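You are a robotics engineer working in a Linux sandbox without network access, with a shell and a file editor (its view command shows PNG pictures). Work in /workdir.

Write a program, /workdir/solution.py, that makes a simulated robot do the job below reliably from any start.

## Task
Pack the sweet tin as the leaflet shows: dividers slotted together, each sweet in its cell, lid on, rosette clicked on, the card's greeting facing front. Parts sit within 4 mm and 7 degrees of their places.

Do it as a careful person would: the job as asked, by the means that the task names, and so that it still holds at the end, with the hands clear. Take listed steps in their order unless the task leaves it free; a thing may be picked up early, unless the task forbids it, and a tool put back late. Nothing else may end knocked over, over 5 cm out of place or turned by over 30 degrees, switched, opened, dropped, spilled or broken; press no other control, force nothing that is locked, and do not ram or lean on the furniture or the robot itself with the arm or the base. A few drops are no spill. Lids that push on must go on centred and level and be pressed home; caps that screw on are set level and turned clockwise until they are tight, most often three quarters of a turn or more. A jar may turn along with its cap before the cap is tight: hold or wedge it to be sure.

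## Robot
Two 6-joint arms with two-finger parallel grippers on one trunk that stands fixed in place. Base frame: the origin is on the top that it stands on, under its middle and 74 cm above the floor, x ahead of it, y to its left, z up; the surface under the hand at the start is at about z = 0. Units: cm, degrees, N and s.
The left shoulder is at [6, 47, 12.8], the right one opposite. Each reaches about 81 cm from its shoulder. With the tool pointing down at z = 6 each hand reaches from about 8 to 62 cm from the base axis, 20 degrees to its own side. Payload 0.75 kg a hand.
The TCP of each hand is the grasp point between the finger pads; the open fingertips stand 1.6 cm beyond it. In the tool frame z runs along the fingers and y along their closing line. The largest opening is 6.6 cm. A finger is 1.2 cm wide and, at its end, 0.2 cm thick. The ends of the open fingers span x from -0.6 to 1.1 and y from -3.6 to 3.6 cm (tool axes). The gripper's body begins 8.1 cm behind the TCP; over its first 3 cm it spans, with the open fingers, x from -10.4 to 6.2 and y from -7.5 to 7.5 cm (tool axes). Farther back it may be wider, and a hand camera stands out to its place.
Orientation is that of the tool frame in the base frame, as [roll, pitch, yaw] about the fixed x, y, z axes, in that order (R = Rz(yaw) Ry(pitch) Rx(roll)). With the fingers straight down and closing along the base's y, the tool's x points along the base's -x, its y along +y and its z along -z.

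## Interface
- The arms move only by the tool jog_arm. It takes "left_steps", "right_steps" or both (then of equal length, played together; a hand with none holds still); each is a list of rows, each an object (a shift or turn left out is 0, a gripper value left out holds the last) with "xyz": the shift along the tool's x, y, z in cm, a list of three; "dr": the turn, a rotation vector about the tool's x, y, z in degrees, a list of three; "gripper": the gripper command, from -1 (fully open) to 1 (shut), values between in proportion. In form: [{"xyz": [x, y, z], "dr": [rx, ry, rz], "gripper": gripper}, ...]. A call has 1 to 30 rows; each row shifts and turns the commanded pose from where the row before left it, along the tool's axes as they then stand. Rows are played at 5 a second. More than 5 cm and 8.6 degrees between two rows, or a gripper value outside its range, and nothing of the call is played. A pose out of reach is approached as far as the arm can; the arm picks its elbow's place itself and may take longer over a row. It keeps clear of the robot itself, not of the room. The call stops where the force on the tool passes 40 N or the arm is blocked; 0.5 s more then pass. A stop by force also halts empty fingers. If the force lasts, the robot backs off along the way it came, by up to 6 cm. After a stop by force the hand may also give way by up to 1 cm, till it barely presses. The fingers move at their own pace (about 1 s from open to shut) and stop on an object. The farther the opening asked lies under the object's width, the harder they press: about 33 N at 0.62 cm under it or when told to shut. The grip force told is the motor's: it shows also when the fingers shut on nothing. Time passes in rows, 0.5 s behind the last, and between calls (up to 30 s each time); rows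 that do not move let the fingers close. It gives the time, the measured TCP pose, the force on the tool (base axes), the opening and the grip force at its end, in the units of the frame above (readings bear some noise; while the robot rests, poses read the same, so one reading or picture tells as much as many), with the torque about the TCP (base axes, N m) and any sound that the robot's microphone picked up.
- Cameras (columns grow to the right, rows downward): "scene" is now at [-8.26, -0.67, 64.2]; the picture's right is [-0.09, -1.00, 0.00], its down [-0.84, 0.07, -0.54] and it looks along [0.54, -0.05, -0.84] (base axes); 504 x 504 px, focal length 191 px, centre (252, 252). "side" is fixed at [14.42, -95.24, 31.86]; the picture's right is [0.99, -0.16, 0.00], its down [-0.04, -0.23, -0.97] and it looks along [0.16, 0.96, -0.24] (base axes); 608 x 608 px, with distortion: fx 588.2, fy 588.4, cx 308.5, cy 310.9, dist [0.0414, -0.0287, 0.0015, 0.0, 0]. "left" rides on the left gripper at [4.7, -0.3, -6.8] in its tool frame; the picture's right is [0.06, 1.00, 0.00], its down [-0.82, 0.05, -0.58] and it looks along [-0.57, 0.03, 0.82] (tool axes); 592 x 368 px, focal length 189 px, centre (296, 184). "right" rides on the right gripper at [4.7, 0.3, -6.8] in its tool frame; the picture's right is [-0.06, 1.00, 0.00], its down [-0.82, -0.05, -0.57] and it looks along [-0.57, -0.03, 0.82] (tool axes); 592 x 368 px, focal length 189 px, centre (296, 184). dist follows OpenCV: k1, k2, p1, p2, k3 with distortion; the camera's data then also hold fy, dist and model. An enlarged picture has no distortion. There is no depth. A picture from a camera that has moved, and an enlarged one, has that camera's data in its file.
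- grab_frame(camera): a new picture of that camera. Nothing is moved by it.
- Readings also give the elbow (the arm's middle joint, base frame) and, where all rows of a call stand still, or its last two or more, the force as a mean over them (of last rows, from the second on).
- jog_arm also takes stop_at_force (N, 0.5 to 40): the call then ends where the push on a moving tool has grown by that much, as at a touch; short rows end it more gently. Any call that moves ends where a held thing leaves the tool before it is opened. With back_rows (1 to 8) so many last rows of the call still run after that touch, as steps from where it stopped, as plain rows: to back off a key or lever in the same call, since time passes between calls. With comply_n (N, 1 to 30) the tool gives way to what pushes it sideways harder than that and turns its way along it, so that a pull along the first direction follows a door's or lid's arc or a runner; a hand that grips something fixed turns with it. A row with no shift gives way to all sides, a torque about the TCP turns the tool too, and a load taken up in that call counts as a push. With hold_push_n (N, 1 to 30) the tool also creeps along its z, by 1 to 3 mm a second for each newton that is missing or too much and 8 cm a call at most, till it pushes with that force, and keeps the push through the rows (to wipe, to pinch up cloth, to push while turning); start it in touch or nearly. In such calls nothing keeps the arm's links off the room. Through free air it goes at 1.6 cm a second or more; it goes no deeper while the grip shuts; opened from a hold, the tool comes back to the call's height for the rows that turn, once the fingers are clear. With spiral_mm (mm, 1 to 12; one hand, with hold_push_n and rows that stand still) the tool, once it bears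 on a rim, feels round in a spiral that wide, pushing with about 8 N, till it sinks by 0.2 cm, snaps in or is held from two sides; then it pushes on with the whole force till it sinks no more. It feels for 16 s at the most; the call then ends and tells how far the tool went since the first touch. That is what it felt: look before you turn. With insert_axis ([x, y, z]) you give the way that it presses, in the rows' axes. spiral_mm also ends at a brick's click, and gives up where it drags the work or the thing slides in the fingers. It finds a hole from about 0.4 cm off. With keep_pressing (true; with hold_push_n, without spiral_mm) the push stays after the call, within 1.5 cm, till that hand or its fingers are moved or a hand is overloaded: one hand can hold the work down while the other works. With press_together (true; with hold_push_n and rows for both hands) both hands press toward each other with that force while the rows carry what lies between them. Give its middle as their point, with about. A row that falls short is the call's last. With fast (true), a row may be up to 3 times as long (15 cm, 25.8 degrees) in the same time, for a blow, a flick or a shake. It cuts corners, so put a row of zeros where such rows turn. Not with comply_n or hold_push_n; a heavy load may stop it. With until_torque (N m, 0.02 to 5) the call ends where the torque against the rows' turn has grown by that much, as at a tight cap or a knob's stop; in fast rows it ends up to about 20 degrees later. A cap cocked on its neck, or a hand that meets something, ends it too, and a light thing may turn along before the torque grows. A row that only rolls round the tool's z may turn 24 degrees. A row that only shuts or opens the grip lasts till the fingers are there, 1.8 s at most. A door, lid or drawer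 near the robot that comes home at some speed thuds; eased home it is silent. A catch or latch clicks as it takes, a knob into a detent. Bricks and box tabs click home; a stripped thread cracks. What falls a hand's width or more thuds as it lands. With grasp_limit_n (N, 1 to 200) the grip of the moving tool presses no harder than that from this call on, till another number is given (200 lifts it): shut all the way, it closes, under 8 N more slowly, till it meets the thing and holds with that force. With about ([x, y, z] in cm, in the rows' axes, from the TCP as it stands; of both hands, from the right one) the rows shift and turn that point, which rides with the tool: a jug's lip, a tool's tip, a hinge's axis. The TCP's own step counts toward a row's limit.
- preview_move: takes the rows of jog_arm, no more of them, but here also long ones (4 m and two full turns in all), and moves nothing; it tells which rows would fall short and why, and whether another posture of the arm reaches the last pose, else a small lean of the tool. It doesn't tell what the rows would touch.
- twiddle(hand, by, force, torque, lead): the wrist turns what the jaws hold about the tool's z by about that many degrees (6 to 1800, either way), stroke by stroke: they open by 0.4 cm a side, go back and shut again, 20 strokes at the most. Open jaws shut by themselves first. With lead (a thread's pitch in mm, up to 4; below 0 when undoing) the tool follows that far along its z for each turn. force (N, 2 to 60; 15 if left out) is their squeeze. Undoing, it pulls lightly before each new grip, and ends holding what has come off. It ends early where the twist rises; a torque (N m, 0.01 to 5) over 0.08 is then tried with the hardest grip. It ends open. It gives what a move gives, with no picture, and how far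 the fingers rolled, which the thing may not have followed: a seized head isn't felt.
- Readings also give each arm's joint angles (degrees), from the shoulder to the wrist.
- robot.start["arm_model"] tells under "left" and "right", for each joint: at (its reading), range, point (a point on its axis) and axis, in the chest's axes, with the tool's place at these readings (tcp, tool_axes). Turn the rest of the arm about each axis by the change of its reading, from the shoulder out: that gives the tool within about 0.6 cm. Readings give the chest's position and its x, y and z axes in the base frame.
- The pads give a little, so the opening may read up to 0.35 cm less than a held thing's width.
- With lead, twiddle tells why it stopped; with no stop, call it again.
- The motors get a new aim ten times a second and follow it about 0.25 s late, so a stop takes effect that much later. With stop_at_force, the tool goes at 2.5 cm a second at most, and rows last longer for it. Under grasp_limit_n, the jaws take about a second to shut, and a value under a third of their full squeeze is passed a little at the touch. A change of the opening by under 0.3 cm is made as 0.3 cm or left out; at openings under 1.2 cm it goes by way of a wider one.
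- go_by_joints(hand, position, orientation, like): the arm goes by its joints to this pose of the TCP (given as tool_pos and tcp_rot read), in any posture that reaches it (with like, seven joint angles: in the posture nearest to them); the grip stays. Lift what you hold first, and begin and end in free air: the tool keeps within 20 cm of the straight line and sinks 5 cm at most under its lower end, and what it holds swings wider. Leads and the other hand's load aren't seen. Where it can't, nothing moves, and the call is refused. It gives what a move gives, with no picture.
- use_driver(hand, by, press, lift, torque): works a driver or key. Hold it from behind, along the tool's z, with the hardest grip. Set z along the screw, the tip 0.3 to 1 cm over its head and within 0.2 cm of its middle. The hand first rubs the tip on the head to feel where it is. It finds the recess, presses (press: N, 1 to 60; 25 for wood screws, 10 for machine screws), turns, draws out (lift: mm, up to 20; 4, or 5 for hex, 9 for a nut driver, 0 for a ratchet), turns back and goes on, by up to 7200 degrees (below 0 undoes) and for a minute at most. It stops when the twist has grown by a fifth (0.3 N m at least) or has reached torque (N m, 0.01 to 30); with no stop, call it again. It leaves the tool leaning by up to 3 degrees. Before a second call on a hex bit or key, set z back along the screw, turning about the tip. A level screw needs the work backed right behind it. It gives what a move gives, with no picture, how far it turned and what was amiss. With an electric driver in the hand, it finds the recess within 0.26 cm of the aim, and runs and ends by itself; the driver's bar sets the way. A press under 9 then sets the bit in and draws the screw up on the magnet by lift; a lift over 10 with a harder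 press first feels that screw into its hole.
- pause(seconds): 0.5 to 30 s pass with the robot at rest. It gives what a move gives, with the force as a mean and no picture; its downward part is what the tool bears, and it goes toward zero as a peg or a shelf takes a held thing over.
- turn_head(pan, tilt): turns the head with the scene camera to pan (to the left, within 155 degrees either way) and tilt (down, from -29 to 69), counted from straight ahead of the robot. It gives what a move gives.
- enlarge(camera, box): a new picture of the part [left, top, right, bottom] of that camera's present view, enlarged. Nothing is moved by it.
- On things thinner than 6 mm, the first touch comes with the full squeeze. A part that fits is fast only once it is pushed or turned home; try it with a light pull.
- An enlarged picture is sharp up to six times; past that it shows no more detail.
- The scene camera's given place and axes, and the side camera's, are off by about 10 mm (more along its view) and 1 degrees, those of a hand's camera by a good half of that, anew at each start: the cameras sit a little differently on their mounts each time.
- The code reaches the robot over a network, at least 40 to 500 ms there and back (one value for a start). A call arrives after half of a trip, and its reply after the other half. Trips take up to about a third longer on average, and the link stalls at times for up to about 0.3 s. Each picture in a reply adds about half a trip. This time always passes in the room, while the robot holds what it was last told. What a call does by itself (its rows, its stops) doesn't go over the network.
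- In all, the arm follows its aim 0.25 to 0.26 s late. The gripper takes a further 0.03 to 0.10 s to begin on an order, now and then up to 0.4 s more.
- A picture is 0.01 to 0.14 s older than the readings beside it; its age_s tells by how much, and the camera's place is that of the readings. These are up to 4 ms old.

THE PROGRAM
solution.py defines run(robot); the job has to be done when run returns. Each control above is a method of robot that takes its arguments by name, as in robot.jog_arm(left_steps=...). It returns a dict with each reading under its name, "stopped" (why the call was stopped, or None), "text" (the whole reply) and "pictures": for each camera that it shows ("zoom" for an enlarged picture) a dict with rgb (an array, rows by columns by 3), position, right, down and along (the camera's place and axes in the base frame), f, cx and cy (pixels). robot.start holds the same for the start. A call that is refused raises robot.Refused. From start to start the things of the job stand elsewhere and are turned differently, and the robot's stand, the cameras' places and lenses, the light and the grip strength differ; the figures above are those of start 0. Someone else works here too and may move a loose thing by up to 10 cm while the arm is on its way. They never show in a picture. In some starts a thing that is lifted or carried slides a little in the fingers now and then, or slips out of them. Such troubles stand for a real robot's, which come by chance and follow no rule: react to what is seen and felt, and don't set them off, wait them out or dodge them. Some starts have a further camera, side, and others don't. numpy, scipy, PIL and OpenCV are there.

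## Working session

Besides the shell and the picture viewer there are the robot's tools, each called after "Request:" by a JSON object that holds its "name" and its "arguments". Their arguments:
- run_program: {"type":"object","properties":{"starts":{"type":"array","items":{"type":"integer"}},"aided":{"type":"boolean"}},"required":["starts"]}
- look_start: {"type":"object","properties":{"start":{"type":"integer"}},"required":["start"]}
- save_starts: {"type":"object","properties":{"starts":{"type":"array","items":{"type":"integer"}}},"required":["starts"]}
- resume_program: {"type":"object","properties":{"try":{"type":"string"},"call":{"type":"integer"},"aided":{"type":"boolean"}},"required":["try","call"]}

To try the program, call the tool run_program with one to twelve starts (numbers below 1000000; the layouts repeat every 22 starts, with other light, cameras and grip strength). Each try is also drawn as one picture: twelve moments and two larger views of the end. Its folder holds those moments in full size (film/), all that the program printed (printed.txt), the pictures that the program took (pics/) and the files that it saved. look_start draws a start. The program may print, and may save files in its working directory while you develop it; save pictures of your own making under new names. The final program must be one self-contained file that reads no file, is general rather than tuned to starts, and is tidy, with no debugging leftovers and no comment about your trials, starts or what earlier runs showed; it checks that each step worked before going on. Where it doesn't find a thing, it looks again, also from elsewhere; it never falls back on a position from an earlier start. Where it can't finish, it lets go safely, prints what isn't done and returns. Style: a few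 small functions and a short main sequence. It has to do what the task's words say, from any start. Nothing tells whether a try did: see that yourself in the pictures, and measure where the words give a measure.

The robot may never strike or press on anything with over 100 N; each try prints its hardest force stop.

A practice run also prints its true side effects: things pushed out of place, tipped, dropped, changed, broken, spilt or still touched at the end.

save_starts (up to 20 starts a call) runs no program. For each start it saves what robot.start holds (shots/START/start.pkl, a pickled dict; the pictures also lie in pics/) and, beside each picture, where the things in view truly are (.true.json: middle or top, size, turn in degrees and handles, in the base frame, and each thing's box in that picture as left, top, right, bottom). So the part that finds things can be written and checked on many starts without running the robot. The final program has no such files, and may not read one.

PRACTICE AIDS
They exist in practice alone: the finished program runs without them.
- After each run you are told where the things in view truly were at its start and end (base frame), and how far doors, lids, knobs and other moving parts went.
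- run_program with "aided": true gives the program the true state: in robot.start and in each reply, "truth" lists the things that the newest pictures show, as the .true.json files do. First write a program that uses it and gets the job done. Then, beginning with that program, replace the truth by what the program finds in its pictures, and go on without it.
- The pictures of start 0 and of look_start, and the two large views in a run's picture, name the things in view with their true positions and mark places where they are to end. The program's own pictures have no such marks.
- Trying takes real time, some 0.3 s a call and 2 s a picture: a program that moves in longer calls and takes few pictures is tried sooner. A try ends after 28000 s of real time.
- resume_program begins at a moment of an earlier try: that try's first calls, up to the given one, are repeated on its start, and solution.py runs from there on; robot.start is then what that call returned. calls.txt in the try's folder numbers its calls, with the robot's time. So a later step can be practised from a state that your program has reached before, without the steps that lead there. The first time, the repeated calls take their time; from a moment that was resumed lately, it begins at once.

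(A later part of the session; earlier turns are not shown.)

Request:
{"name": "run_program", "arguments": {"starts": [48,69,61,53]}}

```text
start 48: the program ran to its end; ended at 2474 s after 1492 calls; force stops 0; side effects: none; picture: runs/038_start48/film.png
truly, at the start (base frame, cm): sweet tin middle [41.6, 0.9, 2.3], turned -94.0 degrees; long divider middle [47.8, 30.5, 1.6], turned -90.0 degrees; long divider middle [51.3, 30.5, 1.6], turned -90.0 degrees; short divider middle [25.3, -23.0, 1.6], turned -90.0 degrees; short divider middle [28.7, -23.0, 1.6], turned -90.0 degrees; short divider middle [32.1, -23.0, 1.6], turned -90.0 degrees; carrot barfi middle [19.5, 43.6, 1.7], turned 17.0 degrees; pista peda middle [12.4, 24.6, 1.7], turned -96.0 degrees; coconut laddoo middle [26.8, 20.0, 2.1], turned 98.0 degrees; carrot barfi middle [20.2, 30.8, 1.7], turned -91.0 degrees; besan laddoo middle [26.2, 43.4, 2.1], turned -176.0 degrees; carrot barfi middle [40.8, 41.0, 2.1], turned 51.0 degrees; besan laddoo middle [33.8, 34.0, 2.1], turned 145.0 degrees; pista peda middle [33.8, 27.0, 2.1], turned -121.0 degrees; coconut laddoo middle [33.8, 20.0, 2.1], turned 4.0 degrees; besan laddoo middle [40.8, 34.0, 2.1], turned 98.0 degrees
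truly, at the end (base frame, cm): sweet tin middle [19.4, -0.5, 2.3], turned -89.0 degrees; long divider middle [22.1, -0.5, 1.8], turned -89.0 degrees; long divider middle [16.7, -0.4, 1.8], turned -89.0 degrees; short divider middle [19.4, 5.0, 1.8], turned 178.0 degrees; short divider middle [19.5, -6.0, 1.8], turned 178.0 degrees; short divider middle [19.4, -0.5, 1.8], turned 178.0 degrees; carrot barfi middle [25.0, -8.7, 2.3], turned 168.0 degrees; pista peda middle [12.4, 24.6, 1.7], turned -96.0 degrees; coconut laddoo middle [26.8, 20.0, 2.1], turned 98.0 degrees; carrot barfi middle [19.3, 2.2, 2.3], turned 103.0 degrees; besan laddoo middle [19.4, 7.8, 2.3], turned 138.0 degrees; carrot barfi middle [24.7, 7.8, 2.3], turned -69.0 degrees; besan laddoo middle [19.4, -3.2, 2.3], turned 139.0 degrees; pista peda middle [33.8, 27.0, 2.1], turned -121.0 degrees; coconut laddoo middle [33.8, 20.0, 2.1], turned 4.0 degrees; besan laddoo middle [24.1, -3.3, 2.3], turned 98.0 degrees
  ]
  #1058 scene coconut laddoo q1.00 n47 [43.94 20.02  0.49 -0.  ]
  #1061 scene coconut laddoo q0.53 n15 [52.62 -0.83  0.33  0.  ]
  #1066 lie 1 10.2
patches [24.7 -3.2  1.9] 2 10.2;
  #1067 lie 3 10.6
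stray besan laddoo 3 [24.43 -3.11  2.38] 7.0 [ 0.01 -0.13  0.99] 10.6
plan besan laddoo left 7.05 [ 24.43  -3.11   0.6    0.     0.   -30.  ] [ 14.31   2.4    0.6    0.     0.   -30.1 ] [ 0. -0.  0.]
  #1068 besan laddoo q0.83 w0.70 n291 d [ 0.11  0.   -0.02 -0.   -0.   -0.  ]
  #1069 besan laddoo q0.89 w0.85 n268 d [ 0.04  0.02  0.01  0.   -0.   -0.  ]
  #1070 besan laddoo q0.89 w0.85 n252 d [ 0.04 -0.01  0.03 -0.   -0.   -0.  ]
took besan laddoo 2.52 [-0.03 -0.07 -0.32  0.28 -0.21  0.01]
TROUBLE the fingers did not close on the besan laddoo
  #1071 tin q0.70 w0.54 n705 d [-0.22  0.85 -0.09  0.13 -0.35 -0.3 ]
tin [ 19.85  -0.38   0.    -0.    -0.   -90.3 ] berth [ 20.   -0.4   0.    0.    0.  -90. ]
  #1099 scene pista peda q0.95 n21 [13.01 24.72  0.27 -0.  ]
  #1100 scene pista peda q0.98 n52 [34.66 27.07  0.33 -0.  ]
  #1101 scene pista peda q0.95 n43 [41.77 27.02  0.22 -0.  ]
  #1109 scene coconut laddoo q1.00 n84 [34.55 20.    0.43 -0.  ]
  #1110 scene coconut laddoo q0.96 n81 [27.52 20.08  0.47 -0.  ]
  #1111 scene coconut laddoo q1.00 n51 [44.17 20.09  0.4  -0.  ]
  #1119 lie 1 10.1
patches [25.1 -3.3  1.4] 4 10.1;
  #1120 lie 3 11.2
stray besan laddoo 3 [24.37 -3.24  2.35] 2.0 [ 0.04 -0.02  1.  ] 11.2
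plan besan laddoo left 6.91 [  24.37   -3.24    0.6    -0.     -0.   -150.  ] [ 14.37   2.4    0.6    0.     0.   -30.3 ] [  0. -10.   0.]
  #1121 besan laddoo q0.89 w0.85 n230 d [-0.08  0.09 -0.    0.    0.    0.  ]
  #1122 besan laddoo q0.85 w0.81 n229 d [-0.05  0.02  0.04  0.   -0.    0.  ]
  #1123 besan laddoo q0.86 w0.81 n216 d [ 0.01  0.01 -0.04  0.   -0.    0.  ]
took besan laddoo 2.37 [ 0.04 -0.01 -0.39 -0.23 -0.07 -0.01]
TROUBLE the fingers did not close on the besan laddoo
Not done, as the fingers did not close on the besan laddoo: besan laddoo, pista peda, pista peda, pista peda, coconut laddoo, coconut laddoo, coconut laddoo, lid, rosette, card

start 69: the program ran to its end; ended at 1650 s after 1033 calls; force stops 0; side effects: none; picture: runs/038_start69/film.png
truly, at the start (base frame, cm): sweet tin middle [40.2, 1.2, 2.3], turned 3.0 degrees; long divider middle [47.8, 30.5, 1.6], turned -90.0 degrees; long divider middle [51.3, 30.5, 1.6], turned -90.0 degrees; short divider middle [25.3, -23.0, 1.6], turned -90.0 degrees; short divider middle [28.7, -23.0, 1.6], turned -90.0 degrees; short divider middle [32.1, -23.0, 1.6], turned -90.0 degrees; carrot barfi middle [33.7, 39.1, 2.1], turned 152.0 degrees; pista peda middle [18.9, 41.8, 1.7], turned -71.0 degrees; coconut laddoo middle [26.8, 20.0, 2.1], turned 98.0 degrees; carrot barfi middle [12.7, 32.5, 1.7], turned -79.0 degrees; besan laddoo middle [19.0, 35.2, 1.7], turned 119.0 degrees; carrot barfi middle [40.8, 41.0, 2.1], turned 51.0 degrees; besan laddoo middle [32.8, 25.6, 2.1], turned 0.0 degrees; pista peda middle [16.8, 25.3, 1.7], turned 147.0 degrees; coconut laddoo middle [33.8, 20.0, 2.1], turned 4.0 degrees; besan laddoo middle [40.8, 34.0, 2.1], turned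 98.0 degrees
truly, at the end (base frame, cm): sweet tin middle [22.1, 2.6, 2.3], turned 1.0 degrees; long divider middle [22.1, 5.3, 1.8], turned 1.0 degrees; long divider middle [22.2, -0.2, 1.8], turned 1.0 degrees; short divider middle [16.6, 2.4, 1.8], turned -89.0 degrees; short divider middle [27.6, 2.7, 1.8], turned -89.0 degrees; short divider middle [22.2, 2.6, 1.8], turned -89.0 degrees; carrot barfi middle [13.7, 7.9, 2.3], turned 123.0 degrees; pista peda middle [18.9, 41.8, 1.7], turned -71.0 degrees; coconut laddoo middle [26.8, 20.0, 2.1], turned 98.0 degrees; carrot barfi middle [19.3, 2.4, 2.3], turned 137.0 degrees; besan laddoo middle [13.7, 2.4, 2.3], turned 136.0 degrees; carrot barfi middle [30.3, 8.1, 2.3], turned 154.0 degrees; besan laddoo middle [19.5, -3.0, 2.3], turned -14.0 degrees; pista peda middle [19.2, 8.1, 2.3], turned 148.0 degrees; coconut laddoo middle [33.8, 20.0, 2.1], turned 4.0 degrees; besan laddoo middle [24.9, 2.7, 2.3], turned 54.0 degrees
peda q0.98 w0.95 n205 d [ 0.02 -0.02  0.    0.    0.    0.  ]
took pista peda 3.52 [-0.11  0.09 -0.07  0.21  0.07  0.26]
  #593 tin q0.81 w0.73 n345 d [-0.17 -0.   -0.02  0.15  0.35  0.24]
  #594 pista peda q0.95 w0.91 n194 d [0.01 0.   0.03 0.   0.   0.  ]
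stage 0 miss [ 0.32 -0.09  0.76  0.16 -0.71 -0.37] held [-0.5   0.   -3.74  0.21 -0.07  0.26]
  #595 tin q0.74 w0.68 n357 d [ 0.09  0.06  0.02  0.9   0.54 -0.23]
  #596 pista peda q0.96 w0.93 n194 d [ 0.  0. -0.  0.  0.  0.]
stage 0 miss [ 0.1  -0.04 -0.03 -0.33 -0.94  0.07] held [-0.5   0.   -3.75  0.21 -0.07  0.26]
  #597 tin q0.72 w0.63 n394 d [-0.03 -0.11  0.06  0.14  0.54 -0.26]
  #598 pista peda q0.95 w0.92 n180 d [-0.01 -0.    0.01  0.    0.    0.  ]
stage 1 miss [0.08 0.08 0.22 0.17 0.5  0.65] held [-0.51  0.   -3.74  0.21 -0.07  0.26]
down [ 0.09 -0.14  0.07  0.03  0.07 -0.15] [-0.9, 1.3, -2.2]
  #599 tin q0.75 w0.72 n402 d [0.03 0.1  0.06 1.02 0.56 0.21]
  #600 pista peda q0.98 w0.95 n191 d [-0.05 -0.05 -0.2  -0.   -0.    0.  ]
inspect pista peda 0.98 [0.96 0.95] [-0.05 -0.05 -0.2  -0.   -0.    0.  ]
STATE s12 call 1004 time 1606.7
plan pista peda left 5.58 [ 37.66   8.22   0.1    0.    -0.   -45.  ] [ 30.09   2.73   0.6    0.     0.   -29.08] [ 0. -0.  0.]
  #601 pista peda q0.98 w0.95 n200 d [-0.06  0.27 -0.2   0.    0.   -0.  ]
  #602 pista peda q0.99 w0.96 n210 d [ 0.02 -0.    0.02  0.    0.   -0.  ]
  #603 pista peda q0.99 w0.96 n218 d [-0.03 -0.02  0.    0.    0.   -0.  ]
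took pista peda 3.46 [-0.34 -0.13 -0.29 -0.09 -0.6  -0.09]
INJECT drop pista peda [33.8  5.4  0.4]
TROUBLE injected drop
TROUBLE the left hand cannot reach [35.   3.6 12. ]
TROUBLE the left hand cannot reach [35.   3.6 12. ]
TROUBLE the left hand cannot reach [35.   3.6 12. ]
TROUBLE the left hand cannot reach [35.   3.6 12. ]
TROUBLE the left hand cannot reach [35.   3.6 12. ]
TROUBLE the left hand cannot reach [35.   3.6 12. ]
TROUBLE the left hand cannot reach [35.   3.6 12. ]
Not done, as the left hand cannot reach [35.   3.6 12. ]: pista peda, pista peda, coconut laddoo, coconut laddoo, coconut laddoo, lid, rosette, card

start 61: the program ran to its end; ended at 2286 s after 1451 calls; force stops 2, the hardest at 42 N; side effects: none; picture: runs/038_start61/film.png
truly, at the start (base frame, cm): sweet tin middle [37.8, -4.3, 2.3], turned -86.0 degrees; long divider middle [42.8, 25.5, 1.6], turned -90.0 degrees; long divider middle [46.3, 25.5, 1.6], turned -90.0 degrees; short divider middle [20.3, -28.0, 1.6], turned -90.0 degrees; short divider middle [23.7, -28.0, 1.6], turned -90.0 degrees; short divider middle [27.1, -28.0, 1.6], turned -90.0 degrees; carrot barfi middle [26.4, 37.6, 2.1], turned 96.0 degrees; pista peda middle [7.4, 30.3, 1.7], turned 103.0 degrees; coconut laddoo middle [21.8, 15.0, 2.1], turned 98.0 degrees; carrot barfi middle [9.3, 23.4, 1.7], turned -6.0 degrees; besan laddoo middle [19.5, 37.3, 2.1], turned -176.0 degrees; carrot barfi middle [35.8, 36.0, 2.1], turned 51.0 degrees; besan laddoo middle [22.5, 31.1, 2.1], turned 92.0 degrees; pista peda middle [28.7, 28.7, 2.1], turned 50.0 degrees; coconut laddoo middle [28.8, 15.0, 2.1], turned 4.0 degrees; besan laddoo middle [35.8, 29.0, 2.1], turned 98.0 degrees
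truly, at the end (base frame, cm): sweet tin middle [20.3, -1.8, 2.3], turned -90.0 degrees; long divider middle [23.0, -1.8, 1.8], turned -90.0 degrees; long divider middle [17.5, -1.7, 1.8], turned -90.0 degrees; short divider middle [20.3, 3.7, 1.8], turned 179.0 degrees; short divider middle [20.2, -7.2, 1.8], turned 179.0 degrees; short divider middle [20.3, -1.7, 1.8], turned 179.0 degrees; carrot barfi middle [20.2, 0.9, 2.3], turned -71.0 degrees; pista peda middle [20.3, -10.0, 2.3], turned -48.0 degrees; coconut laddoo middle [25.9, -4.4, 2.3], turned 129.0 degrees; carrot barfi middle [25.8, -10.0, 2.3], turned -142.0 degrees; besan laddoo middle [14.9, 0.7, 2.3], turned -176.0 degrees; carrot barfi middle [25.8, 7.1, 2.3], turned -68.0 degrees; besan laddoo middle [20.2, -4.4, 2.3], turned 93.0 degrees; pista peda middle [25.9, 0.8, 2.3], turned 48.0 degrees; coconut laddoo middle [14.7, 6.7, 2.3], turned 18.0 degrees; besan laddoo middle [20.2, 6.5, 2.3], turned 68.0 degrees
  -90. ]
  #738 lie 1 11.6
  #739 lie 1 1.6
  #740 lie 1 2.4
  #741 lie 1 11.4
patches [24.7  8.1  5.1] 15 11.6; [13.9  7.2  5.3] 151 1.6; [12.2  0.1  3.2] 105 2.4; [24.6  8.   5.1] 9 11.4;
TROUBLE something is in the way of the left hand
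  #742 tin q0.78 w0.64 n646 d [-0.11  0.7  -0.01  0.01  0.01  2.13]
tin [ 20.3   -0.52   0.    -0.    -0.   -90.87] berth [ 20.   -0.4   0.    0.    0.  -90. ]
  #774 lie 1 11.5
  #775 lie 1 2.2
  #776 lie 1 11.3
  #777 lie 1 1.6
  #778 lie 1 1.6
patches [24.9  8.1  4.5] 7 11.5; [12.7  0.1  2.5] 109 2.2; [24.5  8.1  5.5] 14 11.3; [12.   5.3  4.8] 114 1.6; [13.7  7.1  5.7] 153 1.6;
TROUBLE something is in the way of the left hand
  #779 tin q0.78 w0.64 n649 d [-0.12  0.69  0.02 -0.    0.01  2.14]
tin [ 20.3   -0.52   0.    -0.    -0.   -90.86] berth [ 20.   -0.4   0.    0.    0.  -90. ]
  #806 scene coconut laddoo q0.52 n33 [ 53.11 -19.95   0.38  -0.  ]
  #809 lie 1 11.6
  #810 lie 1 1.8
  #811 lie 1 1.6
  #812 lie 1 1.8
  #813 lie 1 11.3
patches [24.4  8.   5.7] 11 11.6; [13.   0.5  1.6] 111 1.8; [13.8  7.1  5.6] 150 1.6; [12.5  5.4  3.8] 121 1.8; [25.1  8.2  4.1] 10 11.3;
TROUBLE something is in the way of the left hand
  #814 tin q0.78 w0.64 n646 d [-0.11  0.69 -0.01 -0.01 -0.    2.13]
tin [ 20.3   -0.52   0.    -0.    -0.   -90.87] berth [ 20.   -0.4   0.    0.    0.  -90. ]
  #844 lie 1 11.6
  #845 lie 1 1.5
  #846 lie 1 1.9
  #847 lie 1 11.3
patches [25.4  8.3  3.8] 10 11.6; [13.8  7.1  5.5] 150 1.5; [13.   0.1  1.4] 107 1.9; [24.4  8.   5.7] 8 11.3;
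TROUBLE something is in the way of the left hand
  #848 tin q0.78 w0.64 n645 d [-0.11  0.69 -0.    0.01 -0.01  2.12]
tin [ 20.3   -0.52   0.    -0.    -0.   -90.88] berth [ 20.   -0.4   0.    0.    0.  -90. ]
  #879 lie 1 11.5
  #880 lie 1 1.6
  #881 lie 1 1.9
  #882 lie 1 11.4
  #883 lie 1 11.8
patches [25.6  8.3  3.3] 10 11.5; [13.7  7.1  5.7] 153 1.6; [13.   0.1  1.4] 110 1.9; [24.8  8.   4.9] 6 11.4; [25.1  8.2  4.2] 7 11.8;
TROUBLE something is in the way of the left hand
Not done, as something is in the way of the left hand: carrot barfi, besan laddoo, lid, rosette, card

start 53: the program ran to its end; ended at 1973 s after 1282 calls; force stops 0; side effects: none; picture: runs/038_start53/film.png
truly, at the start (base frame, cm): sweet tin middle [37.0, -2.7, 2.3], turned -89.0 degrees; long divider middle [42.8, 25.5, 1.6], turned -90.0 degrees; long divider middle [46.3, 25.5, 1.6], turned -90.0 degrees; short divider middle [20.3, -28.0, 1.6], turned -90.0 degrees; short divider middle [23.7, -28.0, 1.6], turned -90.0 degrees; short divider middle [27.1, -28.0, 1.6], turned -90.0 degrees; carrot barfi middle [9.8, 34.0, 1.7], turned -23.0 degrees; pista peda middle [28.7, 21.3, 2.1], turned -40.0 degrees; coconut laddoo middle [21.8, 15.0, 2.1], turned 98.0 degrees; carrot barfi middle [9.4, 21.4, 1.7], turned 88.0 degrees; besan laddoo middle [22.2, 27.6, 2.1], turned 7.0 degrees; carrot barfi middle [35.8, 36.0, 2.1], turned 51.0 degrees; besan laddoo middle [28.2, 36.4, 2.1], turned -22.0 degrees; pista peda middle [20.7, 36.7, 2.1], turned -27.0 degrees; coconut laddoo middle [28.8, 15.0, 2.1], turned 4.0 degrees; besan laddoo middle [35.8, 29.0, 2.1], turned 98.0 degrees
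truly, at the end (base frame, cm): sweet tin middle [17.8, -2.1, 2.3], turned -89.0 degrees; long divider middle [20.6, -2.0, 1.8], turned -89.0 degrees; long divider middle [15.1, -2.2, 1.8], turned -89.0 degrees; short divider middle [17.8, 3.4, 1.8], turned -179.0 degrees; short divider middle [18.0, -7.6, 1.8], turned -178.0 degrees; short divider middle [17.8, -2.1, 1.8], turned -178.0 degrees; carrot barfi middle [17.7, 0.7, 2.3], turned 14.0 degrees; pista peda middle [28.7, 21.3, 2.1], turned -40.0 degrees; coconut laddoo middle [21.8, 15.0, 2.1], turned 98.0 degrees; carrot barfi middle [23.1, 6.2, 2.3], turned 33.0 degrees; besan laddoo middle [17.5, 6.2, 2.3], turned -2.0 degrees; carrot barfi middle [23.5, -10.2, 2.3], turned -120.0 degrees; besan laddoo middle [17.8, -4.7, 2.3], turned -34.0 degrees; pista peda middle [20.7, 36.7, 2.1], turned -27.0 degrees; coconut laddoo middle [28.8, 15.0, 2.1], turned 4.0 degrees; besan laddoo middle [11.5, -5.2, 2.3], turned 90.0 degrees
an laddoo is to be seen
  #892 tin q0.88 w0.79 n735 d [ 0.22  0.49  0.    0.01 -0.01 -0.79]
tin [ 19.2   -1.4    0.     0.     0.   -87.79] berth [ 20.   -1.2   0.    0.    0.  -90. ]
  #906 scene pista peda q0.93 n72 [36.79 23.02  0.14 -0.  ]
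  #907 scene pista peda q0.96 n76 [29.75 22.23  0.08  0.  ]
  #908 scene pista peda q0.94 n50 [21.37 37.43  0.25 -0.  ]
  #916 scene coconut laddoo q0.98 n56 [36.85 15.96  0.33  0.  ]
  #917 scene coconut laddoo q0.97 n66 [30.01 15.92  0.11  0.  ]
  #918 scene coconut laddoo q0.97 n71 [22.97 15.8   0.17 -0.  ]
  #925 scene coconut laddoo q0.58 n48 [ 22.51 -41.46   0.39  -0.  ]
patches [19.8  8.2  3. ] 82 1.0;
TROUBLE no besan laddoo is to be seen
  #926 tin q0.87 w0.79 n731 d [ 0.22  0.49  0.   -0.01 -0.02 -0.8 ]
tin [ 19.2  -1.4   0.    0.    0.  -87.8] berth [ 20.   -1.2   0.    0.    0.  -90. ]
  #940 scene pista peda q0.93 n72 [36.82 23.04  0.1  -0.  ]
  #941 scene pista peda q0.96 n75 [29.73 22.22  0.11  0.  ]
  #942 scene pista peda q0.96 n50 [21.38 37.44  0.24 -0.  ]
  #950 scene coconut laddoo q0.98 n56 [36.87 15.97  0.31  0.  ]
  #951 scene coconut laddoo q0.97 n66 [30.   15.92  0.13  0.  ]
  #952 scene coconut laddoo q0.99 n71 [22.93 15.77  0.25 -0.  ]
patches [20.6  8.3  1.5] 79 1.0;
TROUBLE no besan laddoo is to be seen
  #960 tin q0.88 w0.79 n734 d [ 0.22  0.48  0.01 -0.02  0.   -0.8 ]
tin [ 19.19  -1.4    0.     0.     0.   -87.8 ] berth [ 20.   -1.2   0.    0.    0.  -90. ]
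  #974 scene pista peda q0.93 n72 [36.81 23.03  0.11 -0.  ]
  #975 scene pista peda q0.97 n76 [29.79 22.25  0.01  0.  ]
  #976 scene pista peda q0.98 n49 [21.38 37.45  0.22 -0.  ]
  #984 scene coconut laddoo q0.98 n56 [36.87 15.97  0.31  0.  ]
  #985 scene coconut laddoo q0.95 n66 [29.98 15.91  0.16  0.  ]
  #986 scene coconut laddoo q0.97 n71 [22.92 15.77  0.26 -0.  ]
  #992 scene coconut laddoo q0.60 n47 [ 22.48 -41.43   0.44  -0.  ]
patches
TROUBLE no besan laddoo is to be seen
Not done, as no besan laddoo is to be seen: besan laddoo, pista peda, pista peda, pista peda, coconut laddoo, coconut laddoo, coconut laddoo, lid, rosette, card
```

```bash
cd /workdir; sed -i "s/print('\\\\n'\*400)/print('-'*2400)/" dev/exp.py; tail -2 dev/exp.py; cat > ev.sh <<'E'
for d in runs/$1_start*; do echo == $d; grep -h 'INJECT\|^stray\|^stand up\|^took stray\|TROUBLE\|^STATE\|lie 3\|^Not done\|Error' $d/printed.txt | grep -v 'injected drop' | sed 's/ call.*//; s/STATE //; s/TROUBLE/!/; s/the left arm fell short: //; s/; the commanded.*//; s/(left hand): //; s/carrot barfi/R/; s/besan laddoo/Y/; s/pista peda/G/; s/coconut laddoo/W/; s/ lie 3.*//; s/INJECT drop/DROP/; s/^took stray \([0-9.]*\).*/took \1/; s/^\(stray.*\) \[.*\] \(.*\)$/\1 \2/; s/  */ /g' | cut -c1-100 | uniq | tr '\n' '|' | cut -c1-${2:-1500}; echo; done
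E
bash ev.sh 038 1900
```

```text
    sol.run(robot)
    print('-'*2400)
== runs/038_start48
! the tin is not where it was|s0|s1|s2|s3|s4|s5|DROP R [19.5 10. 0. ]| #212|stray R 3 [19.35 7.29 2.53] 96.0 4.2|stand up 3.55 [-7.85 13.6 59.64] [0. 0. 1.1] 53.0 [38. 7.5 1.75]|took 3.48|! stopped in row 4 the held thing left the tool| #267|stray R 3 [19.33 7.26 2.55] 94.0 4.8|stand up 3.2 [ 0. -0. 75.] [0. 0. 1.1] 59.0 [38. 7.5 1.75]|took 3.37| #311|stray R 3 [39.05 6.11 2.09] 95.0 5.0|stand up 1.52 [ 0. -0. 45.] [0. 0. 0.] 60.0 [35. -1.5 1.75]|took 3.63| #354|stray R 3 [35.34 -2.93 1.92] 94.0 6.0|stand up 1.1 [-14.65 25.37 58.76] [0. 0. 0.] 31.0 [38. 7.5 1.75]|took 3.63|s6|s7|DROP R [14.8 1. 0. ]| #470|stray R 3 [15.07 3.3 2.47] 97.0 5.2|stand up 4.87 [ 0. -0. 105.] [0. 0. 1.1] 70.0 [38. 7.5 1.75]|took 3.33|! stopped in row 4 the held thing left the tool| #523|stray R 3 [15.07 3.3 2.34] 97.0 4.4|stand up 5.89 [ -7.85 -18.96 -44.53] [0. 0. 1.1] 85.0 [38. 7.5 1.75]|took 4.11| #566|stray R 3 [38.4 6.62 2.14] 97.0 5.8|stand up 1.47 [ 0. 15. 0.] [0. 0. 0.] 47.0 [35. -1.5 1.75]|took 3.63| #610|stray R 3 [35.36 -3.43 1.86] 94.0 6.1|stand up 1.24 [-18.3 23.85 73.41] [ 0. 0. -0.] 31.0 [38. 6. 1.75]|took 3.63|s8|s9|DROP Y [26.1 12.9 0.5]| #724|stray Y 3 [22.12 13.25 1.91] 103.0 6.2|stand up 1.07 [ 18.3 -31.7 58.05] [0. 0. 0.] 40.0 [38. 7.5 1.75]|took 3.66|s10|DROP Y [24.5 -3.1 0. ]| #824|stray Y 3 [24.38 -3.08 2.43] 4.0 10.6|! the right arm fell short: stopped in row 4 (right hand): the held thing left the tool| #868|stray Y 3 [24.46 -3.13 2.4 ] 8.0 11.0|! the fingers did not close on the Y| #916|stray Y 3 [24.36 -3.17 2.45] 4.0 10.5|! the fingers did not close on the Y| #964|stray Y 3 [24.36 -3.13 2.4 ] 6.0 10.2|! the fingers did not close on the Y| #1013|stray Y 3 [24.42 -3.14 2.44]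 2.0 10.3|! the fingers did not close on the Y| #1067|stray Y 3 [24.43 -3.11 2.38] 7.0 10.6|! the fingers did not close on the Y| #1120|stray Y 3 [24.37 -3.24 2.35] 2.0 11.2|! the fingers did no

== runs/038_start53
s0|s1|! the long divider does not go in|s2|s3|s4|s5|DROP R [14.5 8.3 0. ]| #198|stray R 3 [12.61 5.29 2.41] 87.0 3.6|stand up 3.57 [-3.67 27.84 14.7 ] [0. 0. 1.1] 61.0 [35. 4.5 1.75]|took 3.98| #238|stray R 3 [12.72 5.4 2.44] 95.0 4.1|stand up 4.75 [-1.96 14.91 14.91] [0. 0. 1.1] 81.0 [35. 4.5 1.75]|took 3.89| #279|stray R 3 [12.84 5.4 2.43] 95.0 3.9|stand up 4.69 [-1.96 14.91 14.91] [0. 0. 1.1] 81.0 [35. 4.5 1.75]|took 3.91| #319|stray R 3 [12.8 5.38 2.46] 93.0 4.1|stand up 4.53 [-1.96 14.91 14.91] [0. 0. 1.1] 82.0 [35. 4.5 1.75]|took 3.73|s6| #404|stray R 3 [12.76 5.33 2.5 ] 92.0 4.2|stand up 4.31 [-1.96 14.91 14.91] [0. 0. 1.1] 80.0 [35. 4.5 1.75]|took 3.68| #444|stray R 3 [12.74 5.51 2.56] 93.0 4.3|stand up 4.92 [ -0. -0. 165.] [0. 0. 1.1] 83.0 [35. 4.5 1.75]|took 3.38| #485|stray R 3 [35.5 3.65 1.92] 94.0 6.3|stand up 1.1 [ 7.33 27.35 -29.4 ] [ 0. -0. -0.] 32.0 [35. -6. 1.75]|took 3.61|s7|! stopped in row 12 the held thing left the tool|s8|DROP Y [15.2 -5. 0. ]|s9|DROP Y [25.2 21.4 0.4]|s10| #749|stray Y 3 [18.79 7.83 4.82] 28.0 1.5|! no Y is to be seen| #819|stray Y 3 [18.72 7.86 4.76] 44.0 1.4|! no Y is to be seen| #855|stray Y 3 [20.25 6.57 1.4 ] 144.0 0.5|! no Y is to be seen| #891|stray Y 3 [18.67 7.68 4.62] 36.0 1.3|! no Y is to be seen|Not done, as no Y is to be seen: besan laddoo, G, pista peda, pista peda, W, coconut laddoo, coconut|

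== runs/038_start61
s0|s1|s2|s3|s4|s5|s6|DROP R [26.2 30.1 0.4]| #189|stray R 3 [24.9 27.37 2.31] 95.0 6.0|stand up 1.32 [ -9.16 -34.19 -29.05] [0. 0. 0.] 34.0 [38. 4.5 1.75]|took 3.67|s7|DROP R [13.6 -4.6 0. ]| #283|stray R 3 [13.98 -4.3 2.35] 2.0 10.7|s8|s9|s10|s11|DROP G [32.9 17.4 0.3]|s12|DROP G [10.3 21.5 0.3]|s13|DROP G [13.7 3.2 0. ]| #440|stray G 3 [13.66 4.08 4.62] 38.0 10.0|stand up 0.68 [ 13.08 -17.05 74.19] [0. 0. 1.1] 3.0 [38. 4.5 1.75]|took 3.42|s14|DROP W [24.8 4.2 0. ]| #524|stray W 3 [24.53 5.09 4.82] 22.0 9.4|stand up 0.11 [ 15.69 -15.69 89. ] [0. 0. 0.] 2.0 [38. 4.5 1.75]|took 3.65|s15|s16|s17|s15| #629|stray R 3 [25.62 8.2 2.4 ] 3.0 7.8|! stopped in row 4 the force on the tool passed its limit at 42 N (the readings are from after the s| #668|stray R 3 [25.71 8.1 2.48] 10.0 8.5|! stopped in row 3 the force on the tool passed its limit at 42 N (the readings are from after the s|! something is in the way of the left hand|Not done, as something is in the way of the left hand: R, Y, lid, rosette, card|

== runs/038_start69
s0|s1|s2|s3|s4|s5|s6|DROP R [37.9 32.7 0.4]| #189|stray R 3 [28.92 32.13 2.45] 96.0 6.1|stand up 1.03 [ 3.67 27.84 -14.7 ] [0. 0. 0.] 33.0 [38. 10.5 1.75]|took 3.62|s7|DROP R [19. 4.1 0. ]| #282|stray R 3 [19.99 1.71 2.53] 95.0 4.1|stand up 3.65 [ 0. -0. 90.] [0. 0. 1.1] 60.0 [38. 10.5 1.75]|took 3.22|! stopped in row 4 the held thing left the tool| #324|stray R 3 [20.09 1.86 2.53] 99.0 4.3|stand up 3.79 [ 0. -0. 90.] [0. 0. 1.1] 64.0 [38. 7.5 1.75]|took 3.34| #363|stray R 3 [39.65 6.68 1.94] 94.0 4.9|stand up 1.64 [ 0. -0. 60.] [0. 0. 0.] 60.0 [38. 0. 1.75]|took 3.64|stray R 1 [38.27 -0.75 2.2 ] 78.0 8.7|stand up 0.67 [ -36.45 -21.05 -115.62] [0. 0. 0.] 16.0 [38. -9. 1.75]|took 3.64|s8|DROP Y [35.7 28.3 0.5]|s9|s10|s11|DROP G [11.1 5.5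 0. ]| #561|stray G 3 [8.46 5.2 1.89] 74.0 7.3|stand up 0.92 [ 0. -20. 0.] [0. 0. 0.] 26.0 [38. 10.5 1.75]|took 3.64|s12|DROP G [33.8 5.4 0.4]|! the left hand cannot reach [35. 3.6 12. ]|Not done, as the left hand cannot reach [35. 3.6 12. ]: G, pista peda, W, coconut laddoo, coconut la|
```

```bash
cd /workdir; wc -l src/*.py; cat dev/exp.py
```

```text
   61 src/a_geometry.py
  221 src/b_arm.py
  247 src/c_vision.py
  310 src/d_things.py
   84 src/e_cameras.py
  290 src/f_bench.py
   98 src/fb_strays.py
  211 src/g_job.py
 1522 total
from dbg import *
import re
def inject(robot,p):
    rng=np.random.default_rng(int(abs(robot.start['left_tool_pos'][0]*1000+robot.start['right_tool_pos'][1]*100))+len(robot.start['text']))
    carry=sol.carry; done=set()
    def new(bench,errand):
        arm=errand.arm; k=len(bench.packed)
        if not isinstance(errand.thing,Sweet) or k in done or rng.random()>p:
            done.add(k); return carry(bench,errand)
        done.add(k); arm.rise(2.,.7)
        for _ in range(50):
            xy=apply(bench.tin,[rng.uniform(-11,11),rng.uniform(-8,8),0]) if rng.random()<.65 else errand.source[:3,3]+rng.uniform(.1,.7)*((bench.tin@errand.goal)[:3,3]-errand.source[:3,3])
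            T=pose(xy[0],xy[1],6.3,rz=heading(arm.tool@pose(rz=90))-90)@pose(ry=rng.uniform(-25,20),rx=rng.uniform(-10,10))@pose(rz=90-heading(arm.tool@pose(rz=90)))@pose(*-(arm.tool@arm.load)[:3,3])@arm.tool
            if arm.joints_for(T) is not None: break
        arm.travel(T,10); print('INJECT drop',errand.thing.name,xy.round(1))
        arm.load=None; arm.grip(5.)
        raise Trouble('injected drop')
    sol.carry=new
def keep_lies():
    lie=sol.lie; n=[0]
    def new(views,sweet,near,others=()):
        os.makedirs('fits',exist_ok=True); K=[keep(v) for v in views]; r=lie(views,sweet,near,others)
        if len(views)>1 or r[1]>1:
            TR['n']+=1; pickle.dump((K,sweet.name,r[0],near,0,list(others),r[1]),open(f"fits/{TR['n']}.pkl",'wb')); print(f"  #{TR['n']} lie {len(views)} {r[1]:.1f}")
        return r
    sol.lie=new
def main(robot):
    trace(); checkpoints(robot); keep_lies(); inject(robot,.6)
    sol.run(robot)
    print('-'*2400)
```

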